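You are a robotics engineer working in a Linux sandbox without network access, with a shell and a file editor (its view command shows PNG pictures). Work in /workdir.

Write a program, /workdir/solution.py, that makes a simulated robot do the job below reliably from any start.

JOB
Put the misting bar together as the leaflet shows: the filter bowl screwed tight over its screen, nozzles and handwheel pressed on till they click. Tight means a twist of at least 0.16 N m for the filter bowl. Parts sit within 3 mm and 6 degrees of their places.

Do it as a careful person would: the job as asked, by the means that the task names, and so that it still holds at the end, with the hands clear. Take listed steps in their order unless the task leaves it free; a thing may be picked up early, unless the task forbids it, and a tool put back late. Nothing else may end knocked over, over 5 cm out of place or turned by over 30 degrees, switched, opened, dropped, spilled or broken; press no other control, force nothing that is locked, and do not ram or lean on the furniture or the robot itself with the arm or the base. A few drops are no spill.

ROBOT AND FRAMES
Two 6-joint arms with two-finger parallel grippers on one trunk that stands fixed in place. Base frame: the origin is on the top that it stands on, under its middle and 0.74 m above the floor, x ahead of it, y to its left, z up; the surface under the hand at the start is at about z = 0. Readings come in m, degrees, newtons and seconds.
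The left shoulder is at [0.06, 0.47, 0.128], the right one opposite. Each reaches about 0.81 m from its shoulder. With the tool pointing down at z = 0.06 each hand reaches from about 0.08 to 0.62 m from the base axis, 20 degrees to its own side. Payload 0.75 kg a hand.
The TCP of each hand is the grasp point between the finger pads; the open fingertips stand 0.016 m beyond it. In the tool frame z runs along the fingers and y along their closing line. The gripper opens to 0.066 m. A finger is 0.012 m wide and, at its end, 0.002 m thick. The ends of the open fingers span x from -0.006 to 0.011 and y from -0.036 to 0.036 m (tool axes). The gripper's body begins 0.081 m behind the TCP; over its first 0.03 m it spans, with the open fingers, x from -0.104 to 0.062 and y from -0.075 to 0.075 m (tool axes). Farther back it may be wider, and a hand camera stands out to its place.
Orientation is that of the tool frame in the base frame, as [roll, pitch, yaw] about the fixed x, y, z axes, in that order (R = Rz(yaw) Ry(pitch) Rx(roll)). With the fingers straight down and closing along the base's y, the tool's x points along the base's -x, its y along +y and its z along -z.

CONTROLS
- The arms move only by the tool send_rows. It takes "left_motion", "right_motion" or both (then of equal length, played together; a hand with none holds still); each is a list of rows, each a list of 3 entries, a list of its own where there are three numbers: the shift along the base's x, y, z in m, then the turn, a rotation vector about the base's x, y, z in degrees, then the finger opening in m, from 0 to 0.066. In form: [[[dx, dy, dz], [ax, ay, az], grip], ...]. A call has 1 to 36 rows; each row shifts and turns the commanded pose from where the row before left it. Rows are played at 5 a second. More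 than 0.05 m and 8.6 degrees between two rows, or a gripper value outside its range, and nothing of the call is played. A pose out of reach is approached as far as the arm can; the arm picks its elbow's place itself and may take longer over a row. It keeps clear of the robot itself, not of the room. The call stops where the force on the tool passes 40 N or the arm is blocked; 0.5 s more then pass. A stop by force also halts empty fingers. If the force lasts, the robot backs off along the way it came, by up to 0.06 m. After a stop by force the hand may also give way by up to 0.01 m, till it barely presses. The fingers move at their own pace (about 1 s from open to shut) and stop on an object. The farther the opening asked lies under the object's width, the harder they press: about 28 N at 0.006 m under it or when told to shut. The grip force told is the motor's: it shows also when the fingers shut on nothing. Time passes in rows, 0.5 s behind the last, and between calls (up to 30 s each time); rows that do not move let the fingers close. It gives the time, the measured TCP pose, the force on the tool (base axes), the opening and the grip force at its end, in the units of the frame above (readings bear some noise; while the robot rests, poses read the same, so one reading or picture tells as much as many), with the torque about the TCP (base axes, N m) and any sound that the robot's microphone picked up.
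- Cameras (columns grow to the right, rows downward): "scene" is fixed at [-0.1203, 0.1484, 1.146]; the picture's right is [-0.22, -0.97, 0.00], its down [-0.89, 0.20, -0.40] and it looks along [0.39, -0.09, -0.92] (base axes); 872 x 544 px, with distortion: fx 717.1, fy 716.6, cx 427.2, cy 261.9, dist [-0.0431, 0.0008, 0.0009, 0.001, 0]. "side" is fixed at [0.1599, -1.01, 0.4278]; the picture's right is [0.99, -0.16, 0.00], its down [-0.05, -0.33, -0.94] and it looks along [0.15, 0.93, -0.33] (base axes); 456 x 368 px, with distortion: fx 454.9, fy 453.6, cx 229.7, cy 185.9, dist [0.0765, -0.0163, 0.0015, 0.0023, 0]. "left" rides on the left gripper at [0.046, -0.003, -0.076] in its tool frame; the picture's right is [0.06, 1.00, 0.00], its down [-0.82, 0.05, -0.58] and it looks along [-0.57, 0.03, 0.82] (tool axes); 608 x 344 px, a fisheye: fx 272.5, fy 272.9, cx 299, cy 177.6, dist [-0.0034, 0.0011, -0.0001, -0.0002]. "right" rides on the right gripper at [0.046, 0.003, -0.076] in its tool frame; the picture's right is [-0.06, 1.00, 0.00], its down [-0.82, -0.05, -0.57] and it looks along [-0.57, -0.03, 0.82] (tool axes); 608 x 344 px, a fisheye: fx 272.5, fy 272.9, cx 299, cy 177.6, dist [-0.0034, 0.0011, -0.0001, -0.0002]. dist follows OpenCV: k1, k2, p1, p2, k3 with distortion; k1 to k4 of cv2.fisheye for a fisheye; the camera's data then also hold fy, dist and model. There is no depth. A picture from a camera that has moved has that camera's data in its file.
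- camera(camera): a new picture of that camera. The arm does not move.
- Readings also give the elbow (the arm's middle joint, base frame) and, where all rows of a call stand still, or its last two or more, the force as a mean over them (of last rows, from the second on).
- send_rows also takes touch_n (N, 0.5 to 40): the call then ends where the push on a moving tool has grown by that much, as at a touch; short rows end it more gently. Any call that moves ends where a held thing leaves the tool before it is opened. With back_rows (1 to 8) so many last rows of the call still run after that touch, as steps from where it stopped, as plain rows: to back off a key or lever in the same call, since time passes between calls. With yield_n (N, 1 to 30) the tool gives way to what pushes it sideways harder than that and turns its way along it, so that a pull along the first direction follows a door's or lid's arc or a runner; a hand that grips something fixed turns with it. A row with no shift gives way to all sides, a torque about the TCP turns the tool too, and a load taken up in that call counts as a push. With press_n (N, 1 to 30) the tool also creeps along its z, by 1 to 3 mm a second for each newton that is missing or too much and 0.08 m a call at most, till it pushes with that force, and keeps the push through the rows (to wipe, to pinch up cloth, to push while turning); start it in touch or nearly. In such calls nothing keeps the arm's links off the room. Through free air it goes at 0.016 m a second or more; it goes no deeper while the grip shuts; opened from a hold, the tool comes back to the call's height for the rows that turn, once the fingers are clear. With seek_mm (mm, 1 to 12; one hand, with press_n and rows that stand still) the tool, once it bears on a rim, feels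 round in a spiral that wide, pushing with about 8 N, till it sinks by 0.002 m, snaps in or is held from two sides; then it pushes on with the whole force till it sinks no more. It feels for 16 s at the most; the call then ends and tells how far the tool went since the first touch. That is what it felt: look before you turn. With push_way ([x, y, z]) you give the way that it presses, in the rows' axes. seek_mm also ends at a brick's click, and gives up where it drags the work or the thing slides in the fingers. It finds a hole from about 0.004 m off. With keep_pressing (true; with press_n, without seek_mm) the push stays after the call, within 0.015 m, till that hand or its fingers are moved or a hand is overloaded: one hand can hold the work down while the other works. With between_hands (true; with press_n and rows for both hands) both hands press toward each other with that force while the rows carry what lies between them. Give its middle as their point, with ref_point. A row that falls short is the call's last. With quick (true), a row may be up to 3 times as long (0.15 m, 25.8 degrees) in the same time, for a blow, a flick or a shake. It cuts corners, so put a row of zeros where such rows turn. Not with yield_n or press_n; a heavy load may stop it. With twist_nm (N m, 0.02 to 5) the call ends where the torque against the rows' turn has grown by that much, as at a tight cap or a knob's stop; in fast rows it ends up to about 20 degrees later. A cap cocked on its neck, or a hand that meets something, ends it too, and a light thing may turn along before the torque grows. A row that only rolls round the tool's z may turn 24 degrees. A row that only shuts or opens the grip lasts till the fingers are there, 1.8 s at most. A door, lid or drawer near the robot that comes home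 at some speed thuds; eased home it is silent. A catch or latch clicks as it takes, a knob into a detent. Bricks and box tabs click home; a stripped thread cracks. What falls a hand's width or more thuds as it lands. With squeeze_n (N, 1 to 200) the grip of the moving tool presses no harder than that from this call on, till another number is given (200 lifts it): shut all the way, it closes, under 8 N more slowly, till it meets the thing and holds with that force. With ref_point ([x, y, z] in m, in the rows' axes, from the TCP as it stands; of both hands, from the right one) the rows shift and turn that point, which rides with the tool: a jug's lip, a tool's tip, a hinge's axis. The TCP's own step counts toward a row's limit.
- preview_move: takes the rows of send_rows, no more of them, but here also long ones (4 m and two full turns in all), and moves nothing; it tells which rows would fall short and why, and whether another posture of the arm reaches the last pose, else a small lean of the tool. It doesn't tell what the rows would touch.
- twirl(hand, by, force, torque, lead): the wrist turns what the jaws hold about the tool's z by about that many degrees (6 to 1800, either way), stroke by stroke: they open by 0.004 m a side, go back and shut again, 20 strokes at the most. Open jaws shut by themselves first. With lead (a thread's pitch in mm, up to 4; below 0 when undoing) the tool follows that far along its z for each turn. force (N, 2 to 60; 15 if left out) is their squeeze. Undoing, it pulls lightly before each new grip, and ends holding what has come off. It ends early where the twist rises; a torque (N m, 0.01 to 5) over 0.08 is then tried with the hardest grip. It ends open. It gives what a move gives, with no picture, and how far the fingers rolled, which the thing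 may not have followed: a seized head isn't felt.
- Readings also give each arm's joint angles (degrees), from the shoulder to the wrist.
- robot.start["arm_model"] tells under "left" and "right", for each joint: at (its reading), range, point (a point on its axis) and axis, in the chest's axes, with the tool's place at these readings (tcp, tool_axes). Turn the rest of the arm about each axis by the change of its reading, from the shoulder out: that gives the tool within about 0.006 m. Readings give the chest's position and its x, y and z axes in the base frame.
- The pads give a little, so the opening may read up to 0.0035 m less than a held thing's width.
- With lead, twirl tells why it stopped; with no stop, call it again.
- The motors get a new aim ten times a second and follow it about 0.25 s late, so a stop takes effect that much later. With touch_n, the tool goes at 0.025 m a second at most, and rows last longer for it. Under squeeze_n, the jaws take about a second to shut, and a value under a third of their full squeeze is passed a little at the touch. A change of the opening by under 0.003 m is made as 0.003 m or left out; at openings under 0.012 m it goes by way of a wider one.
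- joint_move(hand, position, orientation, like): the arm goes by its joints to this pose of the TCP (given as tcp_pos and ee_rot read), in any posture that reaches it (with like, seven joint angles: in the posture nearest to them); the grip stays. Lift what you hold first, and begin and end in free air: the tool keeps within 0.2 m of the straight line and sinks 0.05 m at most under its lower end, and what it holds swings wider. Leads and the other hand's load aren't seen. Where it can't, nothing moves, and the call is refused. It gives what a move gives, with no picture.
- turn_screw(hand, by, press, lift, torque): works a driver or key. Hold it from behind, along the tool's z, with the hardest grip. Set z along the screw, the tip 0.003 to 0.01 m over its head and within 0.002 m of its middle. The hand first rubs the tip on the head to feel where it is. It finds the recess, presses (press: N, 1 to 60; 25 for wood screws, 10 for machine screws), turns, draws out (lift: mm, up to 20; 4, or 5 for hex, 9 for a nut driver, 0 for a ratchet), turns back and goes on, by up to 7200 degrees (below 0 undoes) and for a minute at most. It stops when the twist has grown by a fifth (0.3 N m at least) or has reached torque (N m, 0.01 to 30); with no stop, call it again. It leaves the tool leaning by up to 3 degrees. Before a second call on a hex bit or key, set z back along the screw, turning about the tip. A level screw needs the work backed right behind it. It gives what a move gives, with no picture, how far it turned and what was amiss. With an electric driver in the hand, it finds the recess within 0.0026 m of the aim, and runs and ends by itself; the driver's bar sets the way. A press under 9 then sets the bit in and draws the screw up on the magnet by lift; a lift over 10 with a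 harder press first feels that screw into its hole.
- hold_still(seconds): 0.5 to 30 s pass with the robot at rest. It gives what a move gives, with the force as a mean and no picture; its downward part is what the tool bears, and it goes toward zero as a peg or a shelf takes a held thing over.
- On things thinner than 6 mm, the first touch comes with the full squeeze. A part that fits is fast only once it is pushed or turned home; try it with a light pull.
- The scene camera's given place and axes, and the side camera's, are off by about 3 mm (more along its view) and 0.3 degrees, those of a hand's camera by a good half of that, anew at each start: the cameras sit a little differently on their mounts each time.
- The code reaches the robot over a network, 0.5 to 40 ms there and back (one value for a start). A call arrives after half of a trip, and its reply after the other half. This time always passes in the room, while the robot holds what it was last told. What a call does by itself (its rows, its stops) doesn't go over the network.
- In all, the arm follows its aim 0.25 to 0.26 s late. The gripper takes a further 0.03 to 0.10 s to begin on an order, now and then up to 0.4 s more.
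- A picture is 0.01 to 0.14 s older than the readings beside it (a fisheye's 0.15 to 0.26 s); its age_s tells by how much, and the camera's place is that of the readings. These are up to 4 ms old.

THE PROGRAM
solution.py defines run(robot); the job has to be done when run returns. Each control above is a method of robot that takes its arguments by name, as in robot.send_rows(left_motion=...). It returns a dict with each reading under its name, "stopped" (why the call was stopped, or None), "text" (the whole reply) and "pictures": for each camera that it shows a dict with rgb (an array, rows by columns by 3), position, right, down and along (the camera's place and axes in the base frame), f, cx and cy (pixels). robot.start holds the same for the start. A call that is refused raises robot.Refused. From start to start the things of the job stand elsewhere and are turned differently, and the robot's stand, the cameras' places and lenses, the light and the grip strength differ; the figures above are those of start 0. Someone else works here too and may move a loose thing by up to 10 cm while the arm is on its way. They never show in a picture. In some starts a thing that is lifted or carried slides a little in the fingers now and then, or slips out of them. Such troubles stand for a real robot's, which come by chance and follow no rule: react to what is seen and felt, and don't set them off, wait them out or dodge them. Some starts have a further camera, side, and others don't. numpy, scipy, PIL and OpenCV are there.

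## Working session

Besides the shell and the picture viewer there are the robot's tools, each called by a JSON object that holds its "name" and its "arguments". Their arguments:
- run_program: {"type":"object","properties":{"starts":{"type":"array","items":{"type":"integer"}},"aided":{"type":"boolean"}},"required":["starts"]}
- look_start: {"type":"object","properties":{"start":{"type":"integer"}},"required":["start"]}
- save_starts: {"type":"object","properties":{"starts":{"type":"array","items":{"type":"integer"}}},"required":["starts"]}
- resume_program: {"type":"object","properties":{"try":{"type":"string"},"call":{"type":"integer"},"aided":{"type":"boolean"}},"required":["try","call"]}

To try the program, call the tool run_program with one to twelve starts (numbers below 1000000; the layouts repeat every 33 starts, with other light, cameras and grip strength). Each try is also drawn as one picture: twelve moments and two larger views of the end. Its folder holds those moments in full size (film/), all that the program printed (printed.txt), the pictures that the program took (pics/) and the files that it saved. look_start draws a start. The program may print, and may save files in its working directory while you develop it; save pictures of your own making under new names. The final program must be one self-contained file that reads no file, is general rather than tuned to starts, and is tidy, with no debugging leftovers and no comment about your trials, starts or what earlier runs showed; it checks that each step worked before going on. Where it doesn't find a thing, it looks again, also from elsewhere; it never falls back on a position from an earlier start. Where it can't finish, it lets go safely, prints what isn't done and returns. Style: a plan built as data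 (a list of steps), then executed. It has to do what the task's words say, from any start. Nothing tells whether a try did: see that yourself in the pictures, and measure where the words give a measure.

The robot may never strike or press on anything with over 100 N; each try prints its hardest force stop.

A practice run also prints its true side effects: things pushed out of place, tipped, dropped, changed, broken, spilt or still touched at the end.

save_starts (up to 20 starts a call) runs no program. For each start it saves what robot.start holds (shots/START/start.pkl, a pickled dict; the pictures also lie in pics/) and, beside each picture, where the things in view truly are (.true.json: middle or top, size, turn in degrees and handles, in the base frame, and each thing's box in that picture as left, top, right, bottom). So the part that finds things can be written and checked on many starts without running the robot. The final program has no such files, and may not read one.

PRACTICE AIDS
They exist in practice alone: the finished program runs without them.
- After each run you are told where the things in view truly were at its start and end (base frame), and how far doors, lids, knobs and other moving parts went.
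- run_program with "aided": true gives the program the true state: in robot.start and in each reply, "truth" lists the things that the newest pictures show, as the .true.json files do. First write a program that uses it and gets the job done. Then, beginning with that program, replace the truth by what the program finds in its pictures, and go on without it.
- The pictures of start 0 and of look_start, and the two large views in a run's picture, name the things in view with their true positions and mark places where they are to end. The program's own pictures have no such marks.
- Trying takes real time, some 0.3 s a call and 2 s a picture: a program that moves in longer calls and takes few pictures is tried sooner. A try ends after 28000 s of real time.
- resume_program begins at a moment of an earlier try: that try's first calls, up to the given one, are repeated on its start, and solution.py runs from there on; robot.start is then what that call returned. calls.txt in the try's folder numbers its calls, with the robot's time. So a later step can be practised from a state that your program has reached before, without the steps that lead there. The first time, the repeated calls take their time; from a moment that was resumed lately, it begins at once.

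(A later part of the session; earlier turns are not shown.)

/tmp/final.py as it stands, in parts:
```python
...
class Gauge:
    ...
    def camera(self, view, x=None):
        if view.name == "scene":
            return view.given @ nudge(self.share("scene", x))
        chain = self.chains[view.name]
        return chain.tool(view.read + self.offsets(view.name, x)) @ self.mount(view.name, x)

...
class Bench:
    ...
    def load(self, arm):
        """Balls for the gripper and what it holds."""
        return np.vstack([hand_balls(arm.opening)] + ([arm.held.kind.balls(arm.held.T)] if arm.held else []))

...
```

{"name": "run_program", "arguments": {"starts": [104,105,108,110,111,112,113,115,117,122,126,129]}}

```text
start 104: the program ran to its end; ended at 1092 s after 500 calls; force stops 0; side effects: none; picture: runs/030_start104/film.png
truly, at the start (base frame, m): misting pipe middle [0.264, 0.008, 0.04], turned -89.0 degrees; black riser middle [0.385, -0.237, 0.053], turned -90.0 degrees; black riser middle [0.385, -0.289, 0.053], turned -90.0 degrees; black riser middle [0.385, -0.341, 0.053], turned -90.0 degrees; black riser middle [0.385, -0.393, 0.053], turned -90.0 degrees; filter screen middle [0.351, 0.269, 0.037], turned -90.0 degrees; orange mist nozzle middle [0.375, -0.12, 0.01], turned 169.0 degrees; orange mist nozzle middle [0.342, -0.421, 0.018], turned -172.0 degrees; orange mist nozzle middle [0.484, -0.239, 0.01], turned 47.0 degrees; orange mist nozzle middle [0.172, -0.229, 0.01], turned -151.0 degrees; filter bowl middle [0.351, 0.364, 0.04], turned 180.0 degrees; red handwheel middle [0.496, 0.295, 0.014], turned -31.0 degrees; seed cloth middle [0.277, -0.5, 0.024], its own corners [[0.178, -0.481, 0.014], [0.252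, -0.509, 0.001], [0.369, -0.518, 0.001], [0.269, -0.46, 0.038]], 14% lying open; parts board middle [0.34, -0.315, 0.012], turned -90.0 degrees; parts board middle [0.311, 0.334, 0.004], turned -90.0 degrees
truly, at the end (base frame, m): misting pipe middle [0.264, 0.008, 0.04], turned -89.0 degrees; black riser middle [0.268, -0.135, 0.092], turned -38.0 degrees; black riser middle [0.266, -0.04, 0.092], turned -90.0 degrees; black riser middle [0.266, -0.088, 0.092], turned -18.0 degrees; black riser middle [0.264, 0.008, 0.092], turned -109.0 degrees; filter screen middle [0.263, 0.07, 0.085], turned -119.0 degrees; orange mist nozzle middle [0.267, -0.039, 0.142], turned -159.0 degrees; orange mist nozzle middle [0.267, -0.135, 0.143], turned -38.0 degrees; orange mist nozzle middle [0.264, 0.007, 0.142], turned 28.0 degrees; orange mist nozzle middle [0.266, -0.088, 0.142], turned -19.0 degrees; filter bowl middle [0.263, 0.07, 0.088], turned 130.0 degrees; red handwheel middle [0.262, 0.132, 0.08], turned -140.0 degrees; seed cloth middle [0.277, -0.5, 0.024], its own corners [[0.178, -0.481, 0.014], [0.252, -0.509, 0.001], [0.369, -0.518, 0.001], [0.269, -0.46, 0.038]], 14% lying open; parts board middle [0.311, 0.334, 0.004], turned -90.0 degrees; parts board middle [0.339, -0.315, 0.012], turned -90.0 degrees
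The misting bar is put together.

start 105: the program ran to its end; ended at 909 s after 454 calls; force stops 0; side effects: none; picture: runs/030_start105/film.png
truly, at the start (base frame, m): misting pipe middle [0.249, -0.001, 0.04], turned -82.0 degrees; black riser middle [0.385, -0.237, 0.053], turned -90.0 degrees; black riser middle [0.385, -0.289, 0.053], turned -90.0 degrees; black riser middle [0.385, -0.341, 0.053], turned -90.0 degrees; black riser middle [0.385, -0.393, 0.053], turned -90.0 degrees; filter screen middle [0.38, 0.265, 0.037], turned -90.0 degrees; orange mist nozzle middle [0.415, -0.469, 0.01], turned 131.0 degrees; orange mist nozzle middle [0.196, -0.245, 0.01], turned -45.0 degrees; orange mist nozzle middle [0.424, -0.234, 0.018], turned -41.0 degrees; orange mist nozzle middle [0.124, -0.319, 0.01], turned -131.0 degrees; filter bowl middle [0.38, 0.36, 0.04], turned 180.0 degrees; red handwheel middle [0.143, 0.257, 0.014], turned -151.0 degrees; seed cloth middle [0.276, -0.501, 0.024], its own corners [[0.177, -0.481, 0.014], [0.251, -0.509, 0.001], [0.369, -0.518, 0.001], [0.269, -0.46, 0.038]], 14% lying open; parts board middle [0.34, -0.315, 0.012], turned -90.0 degrees; parts board middle [0.34, 0.33, 0.004], turned -90.0 degrees
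truly, at the end (base frame, m): misting pipe middle [0.248, -0.001, 0.04], turned -82.0 degrees; black riser middle [0.267, -0.144, 0.092], turned -31.0 degrees; black riser middle [0.261, -0.096, 0.092], turned -83.0 degrees; black riser middle [0.255, -0.048, 0.092], turned -83.0 degrees; black riser middle [0.248, 0.0, 0.092], turned -102.0 degrees; filter screen middle [0.24, 0.06, 0.086], turned -121.0 degrees; orange mist nozzle middle [0.248, 0.001, 0.142], turned -97.0 degrees; orange mist nozzle middle [0.256, -0.046, 0.142], turned -173.0 degrees; orange mist nozzle middle [0.267, -0.144, 0.142], turned -43.0 degrees; orange mist nozzle middle [0.261, -0.096, 0.142], turned -172.0 degrees; filter bowl middle [0.24, 0.061, 0.088], turned 143.0 degrees; red handwheel middle [0.232, 0.122, 0.08], turned -133.0 degrees; seed cloth middle [0.276, -0.501, 0.024], its own corners [[0.177, -0.481, 0.014], [0.251, -0.509, 0.001], [0.369, -0.518, 0.001], [0.269, -0.46, 0.038]], 14% lying open; parts board middle [0.34, 0.33, 0.004], turned -90.0 degrees; parts board middle [0.336, -0.317, 0.012], turned -90.0 degrees
The misting bar is put together.

start 108: the program ran to its end; ended at 865 s after 441 calls; force stops 1, the hardest at 40 N; side effects: none; picture: runs/030_start108/film.png
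truly, at the start (base frame, m): misting pipe middle [0.255, 0.021, 0.04], turned -90.0 degrees; black riser middle [0.385, -0.237, 0.053], turned -90.0 degrees; black riser middle [0.385, -0.289, 0.053], turned -90.0 degrees; black riser middle [0.385, -0.341, 0.053], turned -90.0 degrees; black riser middle [0.385, -0.393, 0.053], turned -90.0 degrees; filter screen middle [0.38, 0.265, 0.037], turned -90.0 degrees; orange mist nozzle middle [0.501, -0.43, 0.01], turned 112.0 degrees; orange mist nozzle middle [0.245, -0.213, 0.018], turned -54.0 degrees; orange mist nozzle middle [0.426, -0.377, 0.018], turned -19.0 degrees; orange mist nozzle middle [0.144, -0.238, 0.01], turned -59.0 degrees; filter bowl middle [0.38, 0.36, 0.04], turned -180.0 degrees; red handwheel middle [0.308, 0.43, 0.022], turned -108.0 degrees; parts board middle [0.34, 0.33, 0.004], turned -90.0 degrees; parts board middle [0.34, -0.315, 0.012], turned -90.0 degrees; seed cloth middle [0.277, -0.5, 0.024], its own corners [[0.178, -0.481, 0.014], [0.252, -0.509, 0.001], [0.369, -0.518, 0.001], [0.269, -0.46, 0.038]], 14% lying open
truly, at the end (base frame, m): misting pipe middle [0.255, 0.021, 0.04], turned -90.0 degrees; black riser middle [0.255, -0.027, 0.092], turned -91.0 degrees; black riser middle [0.255, -0.123, 0.092], turned -31.0 degrees; black riser middle [0.255, -0.075, 0.092], turned -91.0 degrees; black riser middle [0.255, 0.021, 0.092], turned -79.0 degrees; filter screen middle [0.255, 0.083, 0.085], turned -120.0 degrees; orange mist nozzle middle [0.255, -0.075, 0.142], turned -20.0 degrees; orange mist nozzle middle [0.255, -0.123, 0.142], turned -33.0 degrees; orange mist nozzle middle [0.255, 0.022, 0.142], turned -122.0 degrees; orange mist nozzle middle [0.255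, -0.027, 0.142], turned -22.0 degrees; filter bowl middle [0.255, 0.083, 0.088], turned 125.0 degrees; red handwheel middle [0.255, 0.145, 0.08], turned -159.0 degrees; seed cloth middle [0.277, -0.5, 0.024], its own corners [[0.178, -0.481, 0.014], [0.252, -0.509, 0.001], [0.369, -0.518, 0.001], [0.269, -0.46, 0.038]], 14% lying open; parts board middle [0.34, 0.33, 0.004], turned -90.0 degrees; parts board middle [0.338, -0.316, 0.012], turned -90.0 degrees
The misting bar is put together.

start 110: the program ran to its end; ended at 939 s after 454 calls; force stops 0; side effects: none; picture: runs/030_start110/film.png
truly, at the start (base frame, m): misting pipe middle [0.279, 0.009, 0.04], turned -94.0 degrees; black riser middle [0.385, -0.237, 0.053], turned -90.0 degrees; black riser middle [0.385, -0.289, 0.053], turned -90.0 degrees; black riser middle [0.385, -0.341, 0.053], turned -90.0 degrees; black riser middle [0.385, -0.393, 0.053], turned -90.0 degrees; filter screen middle [0.38, 0.265, 0.037], turned -90.0 degrees; orange mist nozzle middle [0.372, -0.121, 0.01], turned -160.0 degrees; orange mist nozzle middle [0.569, -0.364, 0.01], turned -110.0 degrees; orange mist nozzle middle [0.218, -0.348, 0.015], turned 174.0 degrees; orange mist nozzle middle [0.35, -0.368, 0.018], turned -41.0 degrees; filter bowl middle [0.38, 0.36, 0.04], turned -180.0 degrees; red handwheel middle [0.19, 0.305, 0.014], turned 142.0 degrees; parts board middle [0.34, -0.315, 0.012], turned -90.0 degrees; parts board middle [0.34, 0.33, 0.004], turned -90.0 degrees; seed cloth middle [0.277, -0.5, 0.024], its own corners [[0.178, -0.481, 0.014], [0.252, -0.509, 0.001], [0.369, -0.518, 0.001], [0.269, -0.46, 0.038]], 14% lying open; leaflet middle [0.53, 0.005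, 0.133], turned -90.0 degrees
truly, at the end (base frame, m): misting pipe middle [0.279, 0.009, 0.04], turned -94.0 degrees; black riser middle [0.268, -0.135, 0.092], turned -44.0 degrees; black riser middle [0.275, -0.038, 0.092], turned -95.0 degrees; black riser middle [0.271, -0.087, 0.092], turned -24.0 degrees; black riser middle [0.279, 0.009, 0.092], turned -115.0 degrees; filter screen middle [0.284, 0.071, 0.086], turned -125.0 degrees; orange mist nozzle middle [0.272, -0.087, 0.142], turned -174.0 degrees; orange mist nozzle middle [0.279, 0.01, 0.142], turned -27.0 degrees; orange mist nozzle middle [0.275, -0.037, 0.142], turned -160.0 degrees; orange mist nozzle middle [0.267, -0.135, 0.142], turned -46.0 degrees; filter bowl middle [0.284, 0.071, 0.088], turned 120.0 degrees; red handwheel middle [0.288, 0.133, 0.08], turned 138.0 degrees; seed cloth middle [0.277, -0.5, 0.024], its own corners [[0.178, -0.481, 0.014], [0.252, -0.509, 0.001], [0.369, -0.518, 0.001], [0.269, -0.46, 0.038]], 14% lying open; parts board middle [0.34, 0.33, 0.004], turned -90.0 degrees; parts board middle [0.339, -0.315, 0.012], turned -90.0 degrees
The misting bar is put together.

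start 111: the program ran to its end; ended at 1074 s after 528 calls; force stops 0; side effects: none; picture: runs/030_start111/film.png
truly, at the start (base frame, m): misting pipe middle [0.231, 0.002, 0.04], turned -93.0 degrees; black riser middle [0.402, -0.246, 0.053], turned -91.0 degrees; black riser middle [0.401, -0.298, 0.053], turned -91.0 degrees; black riser middle [0.4, -0.35, 0.053], turned -91.0 degrees; black riser middle [0.399, -0.402, 0.053], turned -91.0 degrees; filter screen middle [0.38, 0.265, 0.037], turned -90.0 degrees; orange mist nozzle middle [0.37, -0.164, 0.01], turned 107.0 degrees; orange mist nozzle middle [0.223, -0.26, 0.01], turned 97.0 degrees; orange mist nozzle middle [0.294, -0.303, 0.018], turned 44.0 degrees; orange mist nozzle middle [0.438, -0.305, 0.018], turned 17.0 degrees; filter bowl middle [0.38, 0.36, 0.04], turned 180.0 degrees; red handwheel middle [0.529, 0.252, 0.014], turned 95.0 degrees; seed cloth middle [0.276, -0.501, 0.024], its own corners [[0.177, -0.481, 0.014], [0.251, -0.509, 0.001], [0.369, -0.518, 0.001], [0.269, -0.46, 0.038]], 14% lying open; parts board middle [0.356, -0.323, 0.012], turned -91.0 degrees; parts board middle [0.34, 0.33, 0.004], turned -90.0 degrees
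truly, at the end (base frame, m): misting pipe middle [0.231, 0.002, 0.04], turned -93.0 degrees; black riser middle [0.224, -0.142, 0.092], turned -64.0 degrees; black riser middle [0.229, -0.046, 0.092], turned -94.0 degrees; black riser middle [0.226, -0.094, 0.092], turned -23.0 degrees; black riser middle [0.231, 0.002, 0.092], turned -114.0 degrees; filter screen middle [0.235, 0.064, 0.086], turned -122.0 degrees; orange mist nozzle middle [0.231, 0.002, 0.142], turned 27.0 degrees; orange mist nozzle middle [0.226, -0.093, 0.142], turned -23.0 degrees; orange mist nozzle middle [0.223, -0.142, 0.142], turned -45.0 degrees; orange mist nozzle middle [0.229, -0.046, 0.142], turned -18.0 degrees; filter bowl middle [0.234, 0.064, 0.088], turned 105.0 degrees; red handwheel middle [0.238, 0.126, 0.08], turned -99.0 degrees; seed cloth middle [0.276, -0.501, 0.024], its own corners [[0.177, -0.481, 0.014], [0.251, -0.509, 0.001], [0.369, -0.518, 0.001], [0.269, -0.46, 0.038]], 14% lying open; parts board middle [0.34, 0.33, 0.004], turned -90.0 degrees; parts board middle [0.354, -0.324, 0.012], turned -91.0 degrees
The misting bar is put together.

start 112: the program ran to its end; ended at 882 s after 441 calls; force stops 0; side effects: none; picture: runs/030_start112/film.png
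truly, at the start (base frame, m): misting pipe middle [0.268, 0.021, 0.04], turned -92.0 degrees; black riser middle [0.385, -0.237, 0.053], turned -90.0 degrees; black riser middle [0.385, -0.289, 0.053], turned -90.0 degrees; black riser middle [0.385, -0.341, 0.053], turned -90.0 degrees; black riser middle [0.385, -0.393, 0.053], turned -90.0 degrees; filter screen middle [0.369, 0.274, 0.037], turned -93.0 degrees; orange mist nozzle middle [0.207, -0.214, 0.01], turned -68.0 degrees; orange mist nozzle middle [0.269, -0.446, 0.01], turned -72.0 degrees; orange mist nozzle middle [0.184, -0.267, 0.01], turned 101.0 degrees; orange mist nozzle middle [0.362, -0.161, 0.01], turned 32.0 degrees; filter bowl middle [0.374, 0.369, 0.04], turned 177.0 degrees; red handwheel middle [0.268, 0.275, 0.022], turned -122.0 degrees; leaflet middle [0.53, 0.005, 0.133], turned -90.0 degrees; seed cloth middle [0.276, -0.501, 0.024], its own corners [[0.177, -0.481, 0.014], [0.251, -0.509, 0.001], [0.369, -0.518, 0.001], [0.269, -0.46, 0.038]], 14% lying open; parts board middle [0.34, -0.315, 0.012], turned -90.0 degrees; parts board middle [0.332, 0.341, 0.004], turned -93.0 degrees
truly, at the end (base frame, m): misting pipe middle [0.268, 0.021, 0.04], turned -92.0 degrees; black riser middle [0.263, -0.123, 0.092], turned -41.0 degrees; black riser middle [0.265, -0.074, 0.092], turned -92.0 degrees; black riser middle [0.266, -0.027, 0.092], turned -93.0 degrees; black riser middle [0.268, 0.021, 0.092], turned -112.0 degrees; filter screen middle [0.271, 0.083, 0.086], turned -125.0 degrees; orange mist nozzle middle [0.266, -0.027, 0.142], turned -22.0 degrees; orange mist nozzle middle [0.263, -0.123, 0.142], turned 60.0 degrees; orange mist nozzle middle [0.265, -0.074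, 0.142], turned -22.0 degrees; orange mist nozzle middle [0.268, 0.021, 0.142], turned -22.0 degrees; filter bowl middle [0.27, 0.083, 0.088], turned 136.0 degrees; red handwheel middle [0.273, 0.145, 0.08], turned -125.0 degrees; seed cloth middle [0.275, -0.5, 0.021], its own corners [[0.176, -0.482, 0.013], [0.251, -0.509, 0.001], [0.37, -0.52, 0.001], [0.26, -0.462, 0.01]], 15% lying open; parts board middle [0.332, 0.341, 0.004], turned -93.0 degrees; parts board middle [0.338, -0.316, 0.012], turned -91.0 degrees
The misting bar is put together.

start 113: the program ran to its end; ended at 871 s after 431 calls; force stops 0; side effects: none; picture: runs/030_start113/film.png
truly, at the start (base frame, m): misting pipe middle [0.247, 0.0, 0.04], turned -78.0 degrees; black riser middle [0.385, -0.237, 0.053], turned -90.0 degrees; black riser middle [0.385, -0.289, 0.053], turned -90.0 degrees; black riser middle [0.385, -0.341, 0.053], turned -90.0 degrees; black riser middle [0.385, -0.393, 0.053], turned -90.0 degrees; filter screen middle [0.38, 0.265, 0.037], turned -90.0 degrees; orange mist nozzle middle [0.526, -0.37, 0.01], turned 127.0 degrees; orange mist nozzle middle [0.261, -0.393, 0.018], turned 166.0 degrees; orange mist nozzle middle [0.214, -0.274, 0.01], turned -29.0 degrees; orange mist nozzle middle [0.16, -0.271, 0.01], turned 168.0 degrees; filter bowl middle [0.38, 0.36, 0.04], turned -180.0 degrees; red handwheel middle [0.286, 0.365, 0.022], turned -153.0 degrees; parts board middle [0.34, 0.33, 0.004], turned -90.0 degrees; parts board middle [0.34, -0.315, 0.012], turned -90.0 degrees; seed cloth middle [0.277, -0.5, 0.024], its own corners [[0.178, -0.481, 0.014], [0.252, -0.509, 0.001], [0.369, -0.518, 0.001], [0.269,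 -0.46, 0.038]], 14% lying open
truly, at the end (base frame, m): misting pipe middle [0.247, 0.0, 0.04], turned -78.0 degrees; black riser middle [0.266, -0.094, 0.092], turned -78.0 degrees; black riser middle [0.276, -0.141, 0.092], turned -18.0 degrees; black riser middle [0.257, -0.047, 0.092], turned -78.0 degrees; black riser middle [0.247, 0.0, 0.092], turned -98.0 degrees; filter screen middle [0.234, 0.061, 0.085], turned -128.0 degrees; orange mist nozzle middle [0.247, 0.0, 0.142], turned -150.0 degrees; orange mist nozzle middle [0.276, -0.141, 0.142], turned -28.0 degrees; orange mist nozzle middle [0.257, -0.047, 0.142], turned -168.0 degrees; orange mist nozzle middle [0.266, -0.094, 0.142], turned -177.0 degrees; filter bowl middle [0.234, 0.061, 0.088], turned 120.0 degrees; red handwheel middle [0.222, 0.122, 0.08], turned 159.0 degrees; seed cloth middle [0.277, -0.5, 0.024], its own corners [[0.178, -0.481, 0.014], [0.252, -0.509, 0.001], [0.369, -0.518, 0.001], [0.269, -0.46, 0.038]], 14% lying open; parts board middle [0.34, 0.33, 0.004], turned -90.0 degrees; parts board middle [0.34, -0.315, 0.012], turned -90.0 degrees
The misting bar is put together.

start 115: the program ran to its end; ended at 940 s after 479 calls; force stops 0; side effects: none; picture: runs/030_start115/film.png
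truly, at the start (base frame, m): misting pipe middle [0.259, 0.016, 0.04], turned -92.0 degrees; black riser middle [0.38, -0.24, 0.053], turned -89.0 degrees; black riser middle [0.38, -0.292, 0.053], turned -89.0 degrees; black riser middle [0.381, -0.344, 0.053], turned -89.0 degrees; black riser middle [0.382, -0.396, 0.053], turned -89.0 degrees; filter screen middle [0.369, 0.273, 0.037], turned -93.0 degrees; orange mist nozzle middle [0.249, -0.235, 0.018], turned -169.0 degrees; orange mist nozzle middle [0.361, -0.091, 0.01], turned 156.0 degrees; orange mist nozzle middle [0.305, -0.182, 0.01], turned 94.0 degrees; orange mist nozzle middle [0.417, -0.422, 0.018], turned -148.0 degrees; filter bowl middle [0.374, 0.368, 0.04], turned 177.0 degrees; red handwheel middle [0.382, 0.044, 0.014], turned 58.0 degrees; parts board middle [0.336, -0.318, 0.012], turned -89.0 degrees; seed cloth middle [0.276, -0.501, 0.024], its own corners [[0.177, -0.481, 0.014], [0.251, -0.509, 0.001], [0.369, -0.518, 0.001], [0.269, -0.46, 0.038]], 14% lying open; parts board middle [0.333, 0.34, 0.004], turned -93.0 degrees
truly, at the end (base frame, m): misting pipe middle [0.259, 0.016, 0.04], turned -92.0 degrees; black riser middle [0.254, -0.128, 0.092], turned -40.0 degrees; black riser middle [0.256, -0.08, 0.092], turned -91.0 degrees; black riser middle [0.257, -0.032, 0.092], turned -92.0 degrees; black riser middle [0.259, 0.016, 0.092], turned -111.0 degrees; filter screen middle [0.261, 0.078, 0.086], turned -125.0 degrees; orange mist nozzle middle [0.254, -0.128, 0.142], turned 54.0 degrees; orange mist nozzle middle [0.259, 0.017, 0.142], turned -32.0 degrees; orange mist nozzle middle [0.256, -0.08, 0.142], turned 165.0 degrees; orange mist nozzle middle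 [0.257, -0.031, 0.142], turned -163.0 degrees; filter bowl middle [0.261, 0.078, 0.088], turned 119.0 degrees; red handwheel middle [0.263, 0.14, 0.08], turned 45.0 degrees; seed cloth middle [0.276, -0.501, 0.024], its own corners [[0.177, -0.481, 0.014], [0.251, -0.509, 0.001], [0.369, -0.518, 0.001], [0.269, -0.46, 0.038]], 14% lying open; parts board middle [0.333, 0.34, 0.004], turned -93.0 degrees; parts board middle [0.333, -0.319, 0.012], turned -89.0 degrees
The misting bar is put together.

start 117: the program ran to its end; ended at 857 s after 427 calls; force stops 0; side effects: none; picture: runs/030_start117/film.png
truly, at the start (base frame, m): misting pipe middle [0.302, -0.032, 0.04], turned -88.0 degrees; black riser middle [0.435, -0.287, 0.053], turned -90.0 degrees; black riser middle [0.435, -0.339, 0.053], turned -90.0 degrees; black riser middle [0.435, -0.391, 0.053], turned -90.0 degrees; black riser middle [0.435, -0.443, 0.053], turned -90.0 degrees; filter screen middle [0.43, 0.215, 0.037], turned -90.0 degrees; orange mist nozzle middle [0.4, -0.077, 0.01], turned -105.0 degrees; orange mist nozzle middle [0.425, -0.217, 0.01], turned 92.0 degrees; orange mist nozzle middle [0.39, -0.285, 0.018], turned 12.0 degrees; orange mist nozzle middle [0.284, -0.275, 0.012], turned 124.0 degrees; filter bowl middle [0.43, 0.31, 0.04], turned -180.0 degrees; red handwheel middle [0.206, 0.217, 0.014], turned -156.0 degrees; parts board middle [0.39, -0.365, 0.012], turned -90.0 degrees; seed cloth middle [0.327, -0.55, 0.024], its own corners [[0.228, -0.531, 0.014], [0.302, -0.559, 0.001], [0.419, -0.568, 0.001], [0.319, -0.51, 0.038]], 14% lying open; leaflet middle [0.58, -0.045, 0.133], turned -90.0 degrees; parts board middle [0.39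, 0.28, 0.004], turned -90.0 degrees
truly, at the end (base frame, m): misting pipe middle [0.302, -0.032, 0.04], turned -88.0 degrees; black riser middle [0.306, -0.176, 0.092], turned -37.0 degrees; black riser middle [0.304, -0.079, 0.092], turned -110.0 degrees; black riser middle [0.305, -0.128, 0.092], turned -8.0 degrees; black riser middle [0.302, -0.032, 0.092], turned 61.0 degrees; filter screen middle [0.3, 0.03, 0.087], turned -128.0 degrees; orange mist nozzle middle [0.303, -0.031, 0.142], turned -166.0 degrees; orange mist nozzle middle [0.305, -0.128, 0.142], turned -29.0 degrees; orange mist nozzle middle [0.304, -0.079, 0.142], turned 169.0 degrees; orange mist nozzle middle [0.306, -0.176, 0.142], turned -110.0 degrees; filter bowl middle [0.3, 0.03, 0.088], turned 149.0 degrees; red handwheel middle [0.299, 0.092, 0.08], turned -155.0 degrees; seed cloth middle [0.327, -0.55, 0.024], its own corners [[0.228, -0.531, 0.014], [0.302, -0.559, 0.001], [0.419, -0.568, 0.001], [0.319, -0.51, 0.038]], 14% lying open; parts board middle [0.387, -0.367, 0.012], turned -91.0 degrees; parts board middle [0.39, 0.28, 0.004], turned -90.0 degrees
The misting bar is put together.

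start 122: the program ran to its end; ended at 921 s after 450 calls; force stops 0; side effects: none; picture: runs/030_start122/film.png
truly, at the start (base frame, m): misting pipe middle [0.255, 0.004, 0.04], turned -90.0 degrees; black riser middle [0.385, -0.237, 0.053], turned -90.0 degrees; black riser middle [0.385, -0.289, 0.053], turned -90.0 degrees; black riser middle [0.385, -0.341, 0.053], turned -90.0 degrees; black riser middle [0.385, -0.393, 0.053], turned -90.0 degrees; filter screen middle [0.38, 0.265, 0.037], turned -90.0 degrees; orange mist nozzle middle [0.376, 0.087, 0.01], turned 4.0 degrees; orange mist nozzle middle [0.133, -0.269, 0.01], turned -10.0 degrees; orange mist nozzle middle [0.245, -0.426, 0.018], turned 43.0 degrees; orange mist nozzle middle [0.381, -0.112, 0.01], turned -102.0 degrees; filter bowl middle [0.38, 0.36, 0.04], turned 180.0 degrees; red handwheel middle [0.317, 0.232, 0.022], turned -163.0 degrees; leaflet middle [0.53, 0.005, 0.133], turned -90.0 degrees; parts board middle [0.34, -0.315, 0.012], turned -90.0 degrees; parts board middle [0.34, 0.33, 0.004], turned -90.0 degrees; seed cloth middle [0.276, -0.501, 0.024], its own corners [[0.177, -0.481, 0.014], [0.251, -0.509, 0.001], [0.369, -0.518, 0.001], [0.269, -0.46, 0.038]], 14% lying open
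truly, at the end (base frame, m): misting pipe middle [0.255, 0.004, 0.04], turned -90.0 degrees; black riser middle [0.255, -0.091, 0.092], turned -89.0 degrees; black riser middle [0.255, -0.139, 0.092], turned -30.0 degrees; black riser middle [0.255, -0.043, 0.092], turned -89.0 degrees; black riser middle [0.255, 0.005, 0.092], turned -110.0 degrees; filter screen middle [0.255, 0.067, 0.087], turned -120.0 degrees; orange mist nozzle middle [0.255, -0.044, 0.142], turned -8.0 degrees; orange mist nozzle middle [0.255, -0.139, 0.142], turned -56.0 degrees; orange mist nozzle middle [0.255, 0.005, 0.142], turned -138.0 degrees; orange mist nozzle middle [0.255, -0.091, 0.142], turned -20.0 degrees; filter bowl middle [0.255, 0.067, 0.088], turned 141.0 degrees; red handwheel middle [0.255, 0.129, 0.08], turned 128.0 degrees; seed cloth middle [0.271, -0.491, 0.02], its own corners [[0.178, -0.475, 0.02], [0.251, -0.509, 0.001], [0.359, -0.517, 0.001], [0.246, -0.432, 0.001]], 14% lying open; parts board middle [0.34, 0.33, 0.004], turned -90.0 degrees; parts board middle [0.339, -0.316, 0.012], turned -90.0 degrees
The misting bar is put together.

start 126: the program ran to its end; ended at 837 s after 427 calls; force stops 0; side effects: none; picture: runs/030_start126/film.png
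truly, at the start (base frame, m): misting pipe middle [0.309, -0.046, 0.04], turned -91.0 degrees; black riser middle [0.435, -0.287, 0.053], turned -90.0 degrees; black riser middle [0.435, -0.339, 0.053], turned -90.0 degrees; black riser middle [0.435, -0.391, 0.053], turned -90.0 degrees; black riser middle [0.435, -0.443, 0.053], turned -90.0 degrees; filter screen middle [0.43, 0.215, 0.037], turned -90.0 degrees; orange mist nozzle middle [0.218, -0.291, 0.01], turned -110.0 degrees; orange mist nozzle middle [0.517, -0.333, 0.01], turned -1.0 degrees; orange mist nozzle middle [0.314, -0.374, 0.018], turned -52.0 degrees; orange mist nozzle middle [0.277, -0.238, 0.01], turned 100.0 degrees; filter bowl middle [0.43, 0.31, 0.04], turned 180.0 degrees; red handwheel middle [0.203, 0.177, 0.014], turned -154.0 degrees; parts board middle [0.39, -0.365, 0.012], turned -90.0 degrees; seed cloth middle [0.326, -0.551, 0.024], its own corners [[0.227, -0.531, 0.014], [0.301, -0.559, 0.001], [0.419, -0.568, 0.001], [0.319, -0.51, 0.038]], 14% lying open; parts board middle [0.39, 0.28, 0.004], turned -90.0 degrees
truly, at the end (base frame, m): misting pipe middle [0.309, -0.046, 0.04], turned -91.0 degrees; black riser middle [0.307, -0.189, 0.092], turned -39.0 degrees; black riser middle [0.308, -0.094, 0.092], turned -91.0 degrees; black riser middle [0.308, -0.141, 0.092], turned -11.0 degrees; black riser middle [0.309, -0.046, 0.092], turned 59.0 degrees; filter screen middle [0.31, 0.017, 0.085], turned -120.0 degrees; orange mist nozzle middle [0.308, -0.094, 0.142], turned -179.0 degrees; orange mist nozzle middle [0.309, -0.046, 0.142], turned 56.0 degrees; orange mist nozzle middle [0.307, -0.189, 0.142], turned -41.0 degrees; orange mist nozzle middle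 [0.309, -0.141, 0.142], turned 25.0 degrees; filter bowl middle [0.31, 0.017, 0.088], turned 128.0 degrees; red handwheel middle [0.31, 0.079, 0.08], turned -155.0 degrees; seed cloth middle [0.326, -0.551, 0.024], its own corners [[0.227, -0.531, 0.014], [0.301, -0.559, 0.001], [0.419, -0.568, 0.001], [0.319, -0.51, 0.038]], 14% lying open; parts board middle [0.388, -0.365, 0.012], turned -90.0 degrees; parts board middle [0.39, 0.28, 0.004], turned -90.0 degrees
The misting bar is put together.

start 129: the program ran to its end; ended at 957 s after 477 calls; force stops 0; side effects: none; picture: runs/030_start129/film.png
truly, at the start (base frame, m): misting pipe middle [0.298, -0.046, 0.04], turned -94.0 degrees; black riser middle [0.435, -0.287, 0.053], turned -90.0 degrees; black riser middle [0.435, -0.339, 0.053], turned -90.0 degrees; black riser middle [0.435, -0.391, 0.053], turned -90.0 degrees; black riser middle [0.435, -0.443, 0.053], turned -90.0 degrees; filter screen middle [0.411, 0.224, 0.037], turned -83.0 degrees; orange mist nozzle middle [0.148, -0.27, 0.01], turned 175.0 degrees; orange mist nozzle middle [0.623, -0.471, 0.01], turned -53.0 degrees; orange mist nozzle middle [0.402, -0.05, 0.01], turned -116.0 degrees; orange mist nozzle middle [0.479, -0.293, 0.018], turned -77.0 degrees; filter bowl middle [0.399, 0.319, 0.04], turned -173.0 degrees; red handwheel middle [0.366, 0.183, 0.022], turned -171.0 degrees; parts board middle [0.363, 0.284, 0.004], turned -83.0 degrees; seed cloth middle [0.326, -0.551, 0.024], its own corners [[0.227, -0.531, 0.014], [0.301, -0.559, 0.001], [0.419, -0.568, 0.001], [0.319, -0.51, 0.038]], 14% lying open; parts board middle [0.39, -0.365, 0.012], turned -90.0 degrees
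truly, at the end (base frame, m): misting pipe middle [0.298, -0.046, 0.04], turned -94.0 degrees; black riser middle [0.287, -0.189, 0.092], turned -42.0 degrees; black riser middle [0.291, -0.141, 0.092], turned -93.0 degrees; black riser middle [0.294, -0.093, 0.092], turned -95.0 degrees; black riser middle [0.298, -0.045, 0.092], turned 55.0 degrees; filter screen middle [0.302, 0.016, 0.086], turned -148.0 degrees; orange mist nozzle middle [0.291, -0.141, 0.142], turned 180.0 degrees; orange mist nozzle middle [0.298, -0.045, 0.142], turned -160.0 degrees; orange mist nozzle middle [0.294, -0.093, 0.142], turned -154.0 degrees; orange mist nozzle middle [0.287, -0.189, 0.142], turned 10.0 degrees; filter bowl middle [0.302, 0.017, 0.088], turned 129.0 degrees; red handwheel middle [0.307, 0.079, 0.08], turned -106.0 degrees; seed cloth middle [0.326, -0.551, 0.024], its own corners [[0.227, -0.531, 0.014], [0.301, -0.559, 0.001], [0.419, -0.568, 0.001], [0.319, -0.51, 0.038]], 14% lying open; parts board middle [0.389, -0.366, 0.012], turned -90.0 degrees; parts board middle [0.363, 0.284, 0.004], turned -83.0 degrees
The misting bar is put together.
```

```bash
cd /workdir/runs; ls 030_start104 030_start104/film; ls 030_start104/pics | wc -l; head -c 1500 030_start104/calls.txt; echo; grep -c . 030_start104/calls.txt; grep -i -c "heard\|snap" 030_start*/calls.txt; cat 030_start104/printed.txt
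```

```text
030_start104:
calls.txt
film
film.png
pics
printed.txt
solution.py

030_start104/film:
00_0s.png
01_47s.png
02_84s.png
03_136s.png
04_205s.png
05_269s.png
06_377s.png
07_530s.png
08_741s.png
09_868s.png
10_1019s.png
11_1092s.png
204
1 0.2 s camera
2 1.9 s joint_move
3 4.4 s send_rows
4 5.1 s joint_move
5 7.2 s send_rows
6 7.2 s camera
7 33.3 s send_rows
8 33.3 s camera
9 37.8 s send_rows
10 37.8 s camera
11 41.8 s send_rows
12 41.8 s camera
13 47.4 s send_rows
14 47.4 s camera
15 51.8 s send_rows
16 51.8 s camera
17 56.0 s send_rows
18 61.4 s send_rows
19 61.4 s camera
20 65.9 s send_rows
21 65.9 s camera
22 69.7 s send_rows
23 69.7 s camera
24 75.1 s send_rows
25 75.1 s camera
26 79.4 s send_rows
27 79.4 s camera
28 83.7 s send_rows
29 83.7 s camera
30 99.2 s send_rows
31 99.2 s camera
32 104.2 s camera
33 114.4 s send_rows
34 116.1 s send_rows
35 116.1 s camera
36 118.2 s camera
37 131.5 s send_rows
38 135.5 s send_rows
39 135.5 s camera
40 136.4 s camera
41 149.1 s send_rows
42 152.1 s send_rows
43 154.4 s send_rows
44 154.4 s camera
45 161.5 s camera
46 172.2 s send_rows
47 173.4 s send_rows
48 178.9 s send_rows
49 178.9 s camera
50 180.7 s camera
51 194.4 s send_rows
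52 197.8 s send_rows
53 197.8 s camera
54 205.4 s camera
55 222.5 s send_rows
56 222.5 s camera
57 227.1 s camera
58 241.5 s send_rows
59 247.9 s send_rows
60 247.9 s camera
61 250.7 s camera
62 264.7 s send_rows
63 264.7 s camera
64 268.6 s camera
65 283.5 s send_rows
66 287.3 s send_rows
67 287.3 s camera
68 298.1 s send_rows
69 302.1 s send_rows
70 303.2 s send_rows
71 303.2 s camera
72 305.5 s send_rows
73 310.4 s send_rows
74 311.9 s send_rows
75 313.4 s send_rows
76 313.4 s camera
77 314.6 s send_rows
78 316.3 s send_rows
79 317.8
500
030_start104/calls.txt:0
030_start105/calls.txt:0
030_start108/calls.txt:0
030_start110/calls.txt:0
030_start111/calls.txt:0
030_start112/calls.txt:0
030_start113/calls.txt:0
030_start115/calls.txt:0
030_start117/calls.txt:0
030_start122/calls.txt:0
030_start126/calls.txt:0
030_start129/calls.txt:0
The misting bar is put together.
```

View /workdir/runs/030_start104/film.png

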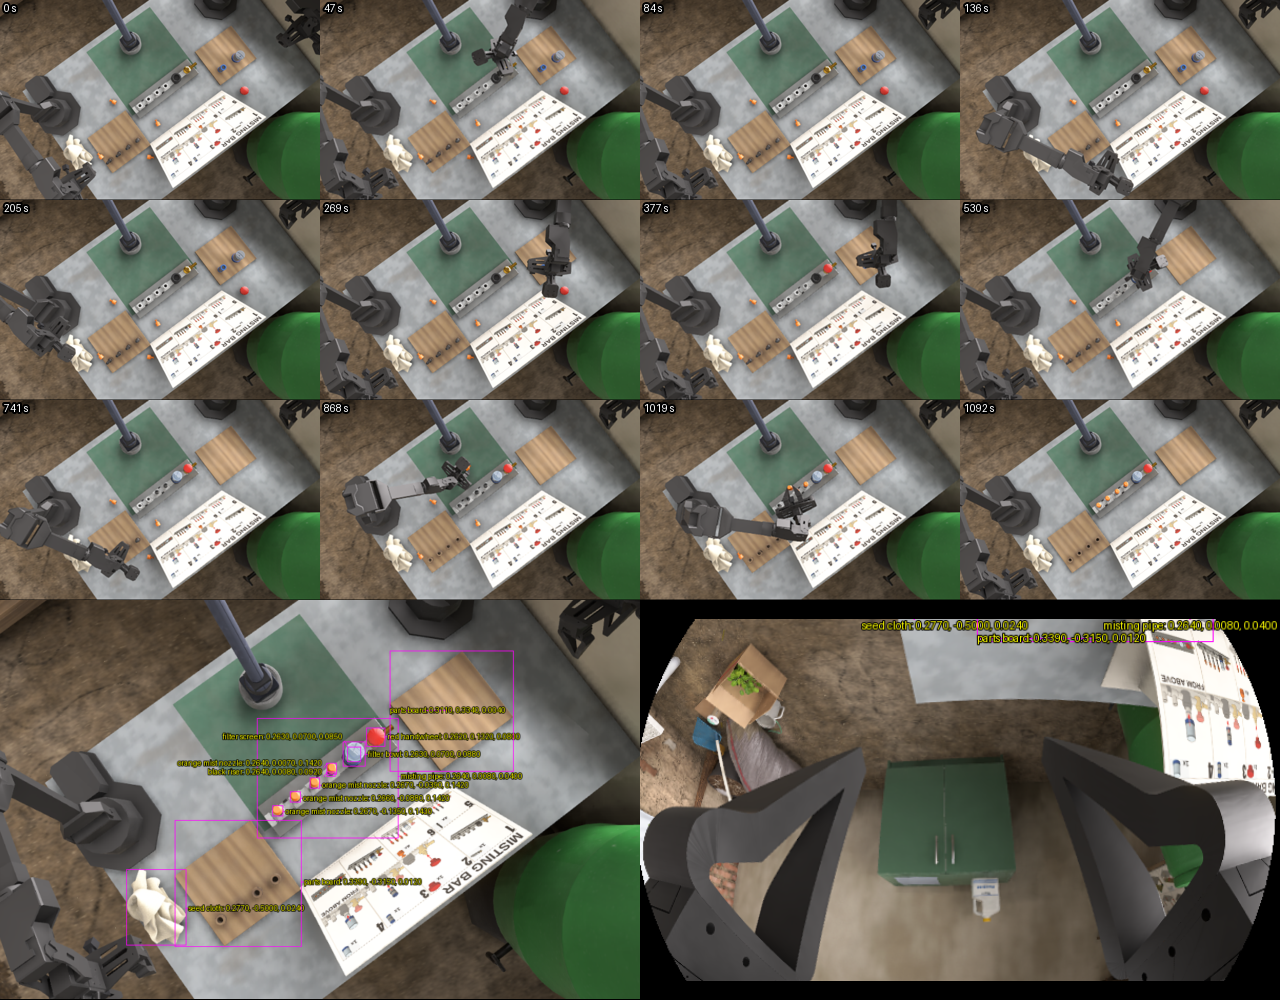

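```bash
cd /workdir && ls shots/0 shots/0/pics 2>/dev/null; python3 -c "
import json,glob
f=sorted(glob.glob('shots/0/pics/*scene*.true.json')+glob.glob('start0/pics/*true*'))
print(f); print(json.dumps(json.load(open(f[0])))[:1500])"; tail -40 runs/030_start105/calls.txt | tr '\n' ';'; ls runs/030_start105/pics | tail -40 | tr '\n' ' '
```

```text
shots/0:
pics
start.pkl

shots/0/pics:
000_left.json
000_left.png
000_left.true.json
000_right.json
000_right.png
000_right.true.json
000_scene.json
000_scene.png
000_scene.true.json
000_side.json
000_side.png
000_side.true.json
['shots/0/pics/000_scene.true.json']
{"time_s": 0.0, "things": [{"name": "misting pipe", "centre": [0.309, 0.015, 0.04], "size": [0.365, 0.09, 0.08], "yaw": -86.0, "tilt": 0, "foot_top_z": [0.0, 0.08], "box": [346, 236, 562, 338]}, {"name": "black riser", "centre": [0.435, -0.237, 0.053], "size": [0.017, 0.017, 0.09], "yaw": -90.0, "tilt": 0, "foot_top_z": [0.008, 0.098], "box": [570, 167, 585, 193]}, {"name": "black riser", "centre": [0.435, -0.289, 0.053], "size": [0.017, 0.017, 0.09], "yaw": -90.0, "tilt": 0, "foot_top_z": [0.008, 0.098], "box": [598, 161, 614, 188]}, {"name": "black riser", "centre": [0.435, -0.341, 0.053], "size": [0.017, 0.017, 0.09], "yaw": -90.0, "tilt": 0, "foot_top_z": [0.008, 0.098], "box": [625, 156, 643, 182]}, {"name": "black riser", "centre": [0.435, -0.393, 0.053], "size": [0.017, 0.017, 0.09], "yaw": -90.0, "tilt": 0, "foot_top_z": [0.008, 0.098], "box": [653, 150, 671, 177]}, {"name": "filter screen", "centre": [0.43, 0.265, 0.037], "size": [0.026, 0.026, 0.058], "yaw": -90.0, "tilt": 0, "foot_top_z": [0.008, 0.066], "box": [284, 231, 305, 259]}, {"name": "orange mist nozzle", "centre": [0.168, -0.244, 0.01], "size": [0.02, 0.02, 0.03], "yaw": 127.0, "tilt": 90, "foot_top_z":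 [0.0, 0.02], "box": [615, 321, 635, 340]}, {"name": "orange mist nozzle", "centre": [0.501, -0.48, 0.01], "size": [0.02, 0.02, 0.03], "yaw": 104.0, "tilt": 92, "foot_top_z": [-0.005, 0.024], "box": [676, 129, 689, 148]}, {"name": "orange mist nozzle", "centre": [0.407, -0.138, 0.01], "size": [0.02, 0.02, 0
415 833.5 s send_rows;416 834.8 s send_rows;417 834.8 s camera;418 837.5 s send_rows;419 839.6 s send_rows;420 846.7 s send_rows;421 846.7 s camera;422 851.1 s send_rows;423 852.7 s send_rows;424 854.2 s send_rows;425 854.2 s camera;426 855.6 s send_rows;427 857.7 s send_rows;428 859.2 s send_rows;429 860.3 s send_rows;430 860.3 s camera;431 862.4 s send_rows;432 864.5 s send_rows;433 871.1 s send_rows;434 872.4 s send_rows;435 873.5 s send_rows;436 873.5 s camera;437 875.5 s send_rows;438 877.4 s send_rows;439 878.8 s send_rows;440 879.9 s send_rows;441 881.2 s send_rows;442 882.5 s send_rows;443 883.8 s send_rows;444 885.1 s send_rows;445 887.3 s send_rows;446 888.4 s send_rows;447 890.7 s send_rows;448 892.2 s send_rows;449 892.2 s camera;450 897.4 s send_rows;451 897.4 s camera;452 903.8 s send_rows;453 903.8 s camera;454 909.2 s send_rows;380_right.json 380_right.png 388_right.json 388_right.png 400_right.json 400_right.png 403_right.json 403_right.png 407_right.json 407_right.png 413_right.json 413_right.png 420_right.json 420_right.png 432_right.json 432_right.png 435_right.json 435_right.png 438_right.json 438_right.png 443_right.json 443_right.png 448_right.json 448_right.png 462_right.json 462_right.png 466_right.json 466_right.png 470_right.json 470_right.png 475_right.json 475_right.png 481_right.json 481_right.png 495_right.json 495_right.png 497_scene.json 497_scene.png 499_left.json 499_left.png 
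```

```bash
cd /workdir && cat > solution.py <<'E'
def run(robot):
    r = robot.camera(camera="scene")
    t = r["truth"]
    things = t["things"] if isinstance(t, dict) and "things" in t else t
    for x in things:
        if isinstance(x, dict) and "cloth" not in x["name"] and "board" not in x["name"]:
            print(x["name"], x["centre"], x.get("tilt"), x.get("foot_top_z"), {k: v for k, v in x.items() if k not in ("name", "centre", "tilt", "foot_top_z", "size", "box", "yaw")})
E
```

```text
(no output)
```

{"name": "resume_program", "arguments": {"try": "030_start105", "call": 454, "aided": true}}

```text
start 105: the program ran to its end; ended at 909 s after 1 calls; force stops 0; side effects: none; picture: runs/031_start105/film.png
truly, at the start (base frame, m): misting pipe middle [0.249, -0.001, 0.04], turned -82.0 degrees; black riser middle [0.385, -0.237, 0.053], turned -90.0 degrees; black riser middle [0.385, -0.289, 0.053], turned -90.0 degrees; black riser middle [0.385, -0.341, 0.053], turned -90.0 degrees; black riser middle [0.385, -0.393, 0.053], turned -90.0 degrees; filter screen middle [0.38, 0.265, 0.037], turned -90.0 degrees; orange mist nozzle middle [0.415, -0.469, 0.01], turned 131.0 degrees; orange mist nozzle middle [0.196, -0.245, 0.01], turned -45.0 degrees; orange mist nozzle middle [0.424, -0.234, 0.018], turned -41.0 degrees; orange mist nozzle middle [0.124, -0.319, 0.01], turned -131.0 degrees; filter bowl middle [0.38, 0.36, 0.04], turned 180.0 degrees; red handwheel middle [0.143, 0.257, 0.014], turned -151.0 degrees; seed cloth middle [0.276, -0.501, 0.024], its own corners [[0.177, -0.481, 0.014], [0.251, -0.509, 0.001], [0.369, -0.518, 0.001], [0.269, -0.46, 0.038]], 14% lying open; parts board middle [0.34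, -0.315, 0.012], turned -90.0 degrees; parts board middle [0.34, 0.33, 0.004], turned -90.0 degrees
truly, at the end (base frame, m): misting pipe middle [0.248, -0.001, 0.04], turned -82.0 degrees; black riser middle [0.267, -0.144, 0.092], turned -31.0 degrees; black riser middle [0.261, -0.096, 0.092], turned -83.0 degrees; black riser middle [0.255, -0.048, 0.092], turned -83.0 degrees; black riser middle [0.248, 0.0, 0.092], turned -102.0 degrees; filter screen middle [0.24, 0.06, 0.086], turned -121.0 degrees; orange mist nozzle middle [0.248, 0.001, 0.142], turned -97.0 degrees; orange mist nozzle middle [0.256, -0.046, 0.142], turned -173.0 degrees; orange mist nozzle middle [0.267, -0.144, 0.142], turned -43.0 degrees; orange mist nozzle middle [0.261, -0.096, 0.142], turned -172.0 degrees; filter bowl middle [0.24, 0.061, 0.088], turned 143.0 degrees; red handwheel middle [0.232, 0.122, 0.08], turned -133.0 degrees; seed cloth middle [0.276, -0.501, 0.024], its own corners [[0.177, -0.481, 0.014], [0.251, -0.509, 0.001], [0.369, -0.518, 0.001], [0.269, -0.46, 0.038]], 14% lying open; parts board middle [0.34, 0.33, 0.004], turned -90.0 degrees; parts board middle [0.336, -0.317, 0.012], turned -90.0 degrees
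misting pipe [0.248, -0.001, 0.04] 0 [0.0, 0.08] {}
black riser [0.267, -0.144, 0.092] 0 [0.047, 0.137] {}
black riser [0.261, -0.096, 0.092] 0 [0.047, 0.137] {}
black riser [0.255, -0.048, 0.092] 2 [0.046, 0.137] {}
black riser [0.248, 0.0, 0.092] 1 [0.047, 0.137] {}
filter screen [0.24, 0.06, 0.086] 0 [0.057, 0.115] {}
orange mist nozzle [0.248, 0.001, 0.142] 1 [0.127, 0.157] {}
orange mist nozzle [0.256, -0.046, 0.142] 0 [0.127, 0.157] {}
orange mist nozzle [0.267, -0.144, 0.142] 2 [0.127, 0.158] {}
orange mist nozzle [0.261, -0.096, 0.142] 1 [0.127, 0.157] {}
filter bowl [0.24, 0.061, 0.088] 0 [0.056, 0.119] {}
red handwheel [0.232, 0.122, 0.08] 0 [0.066, 0.093] {}
```

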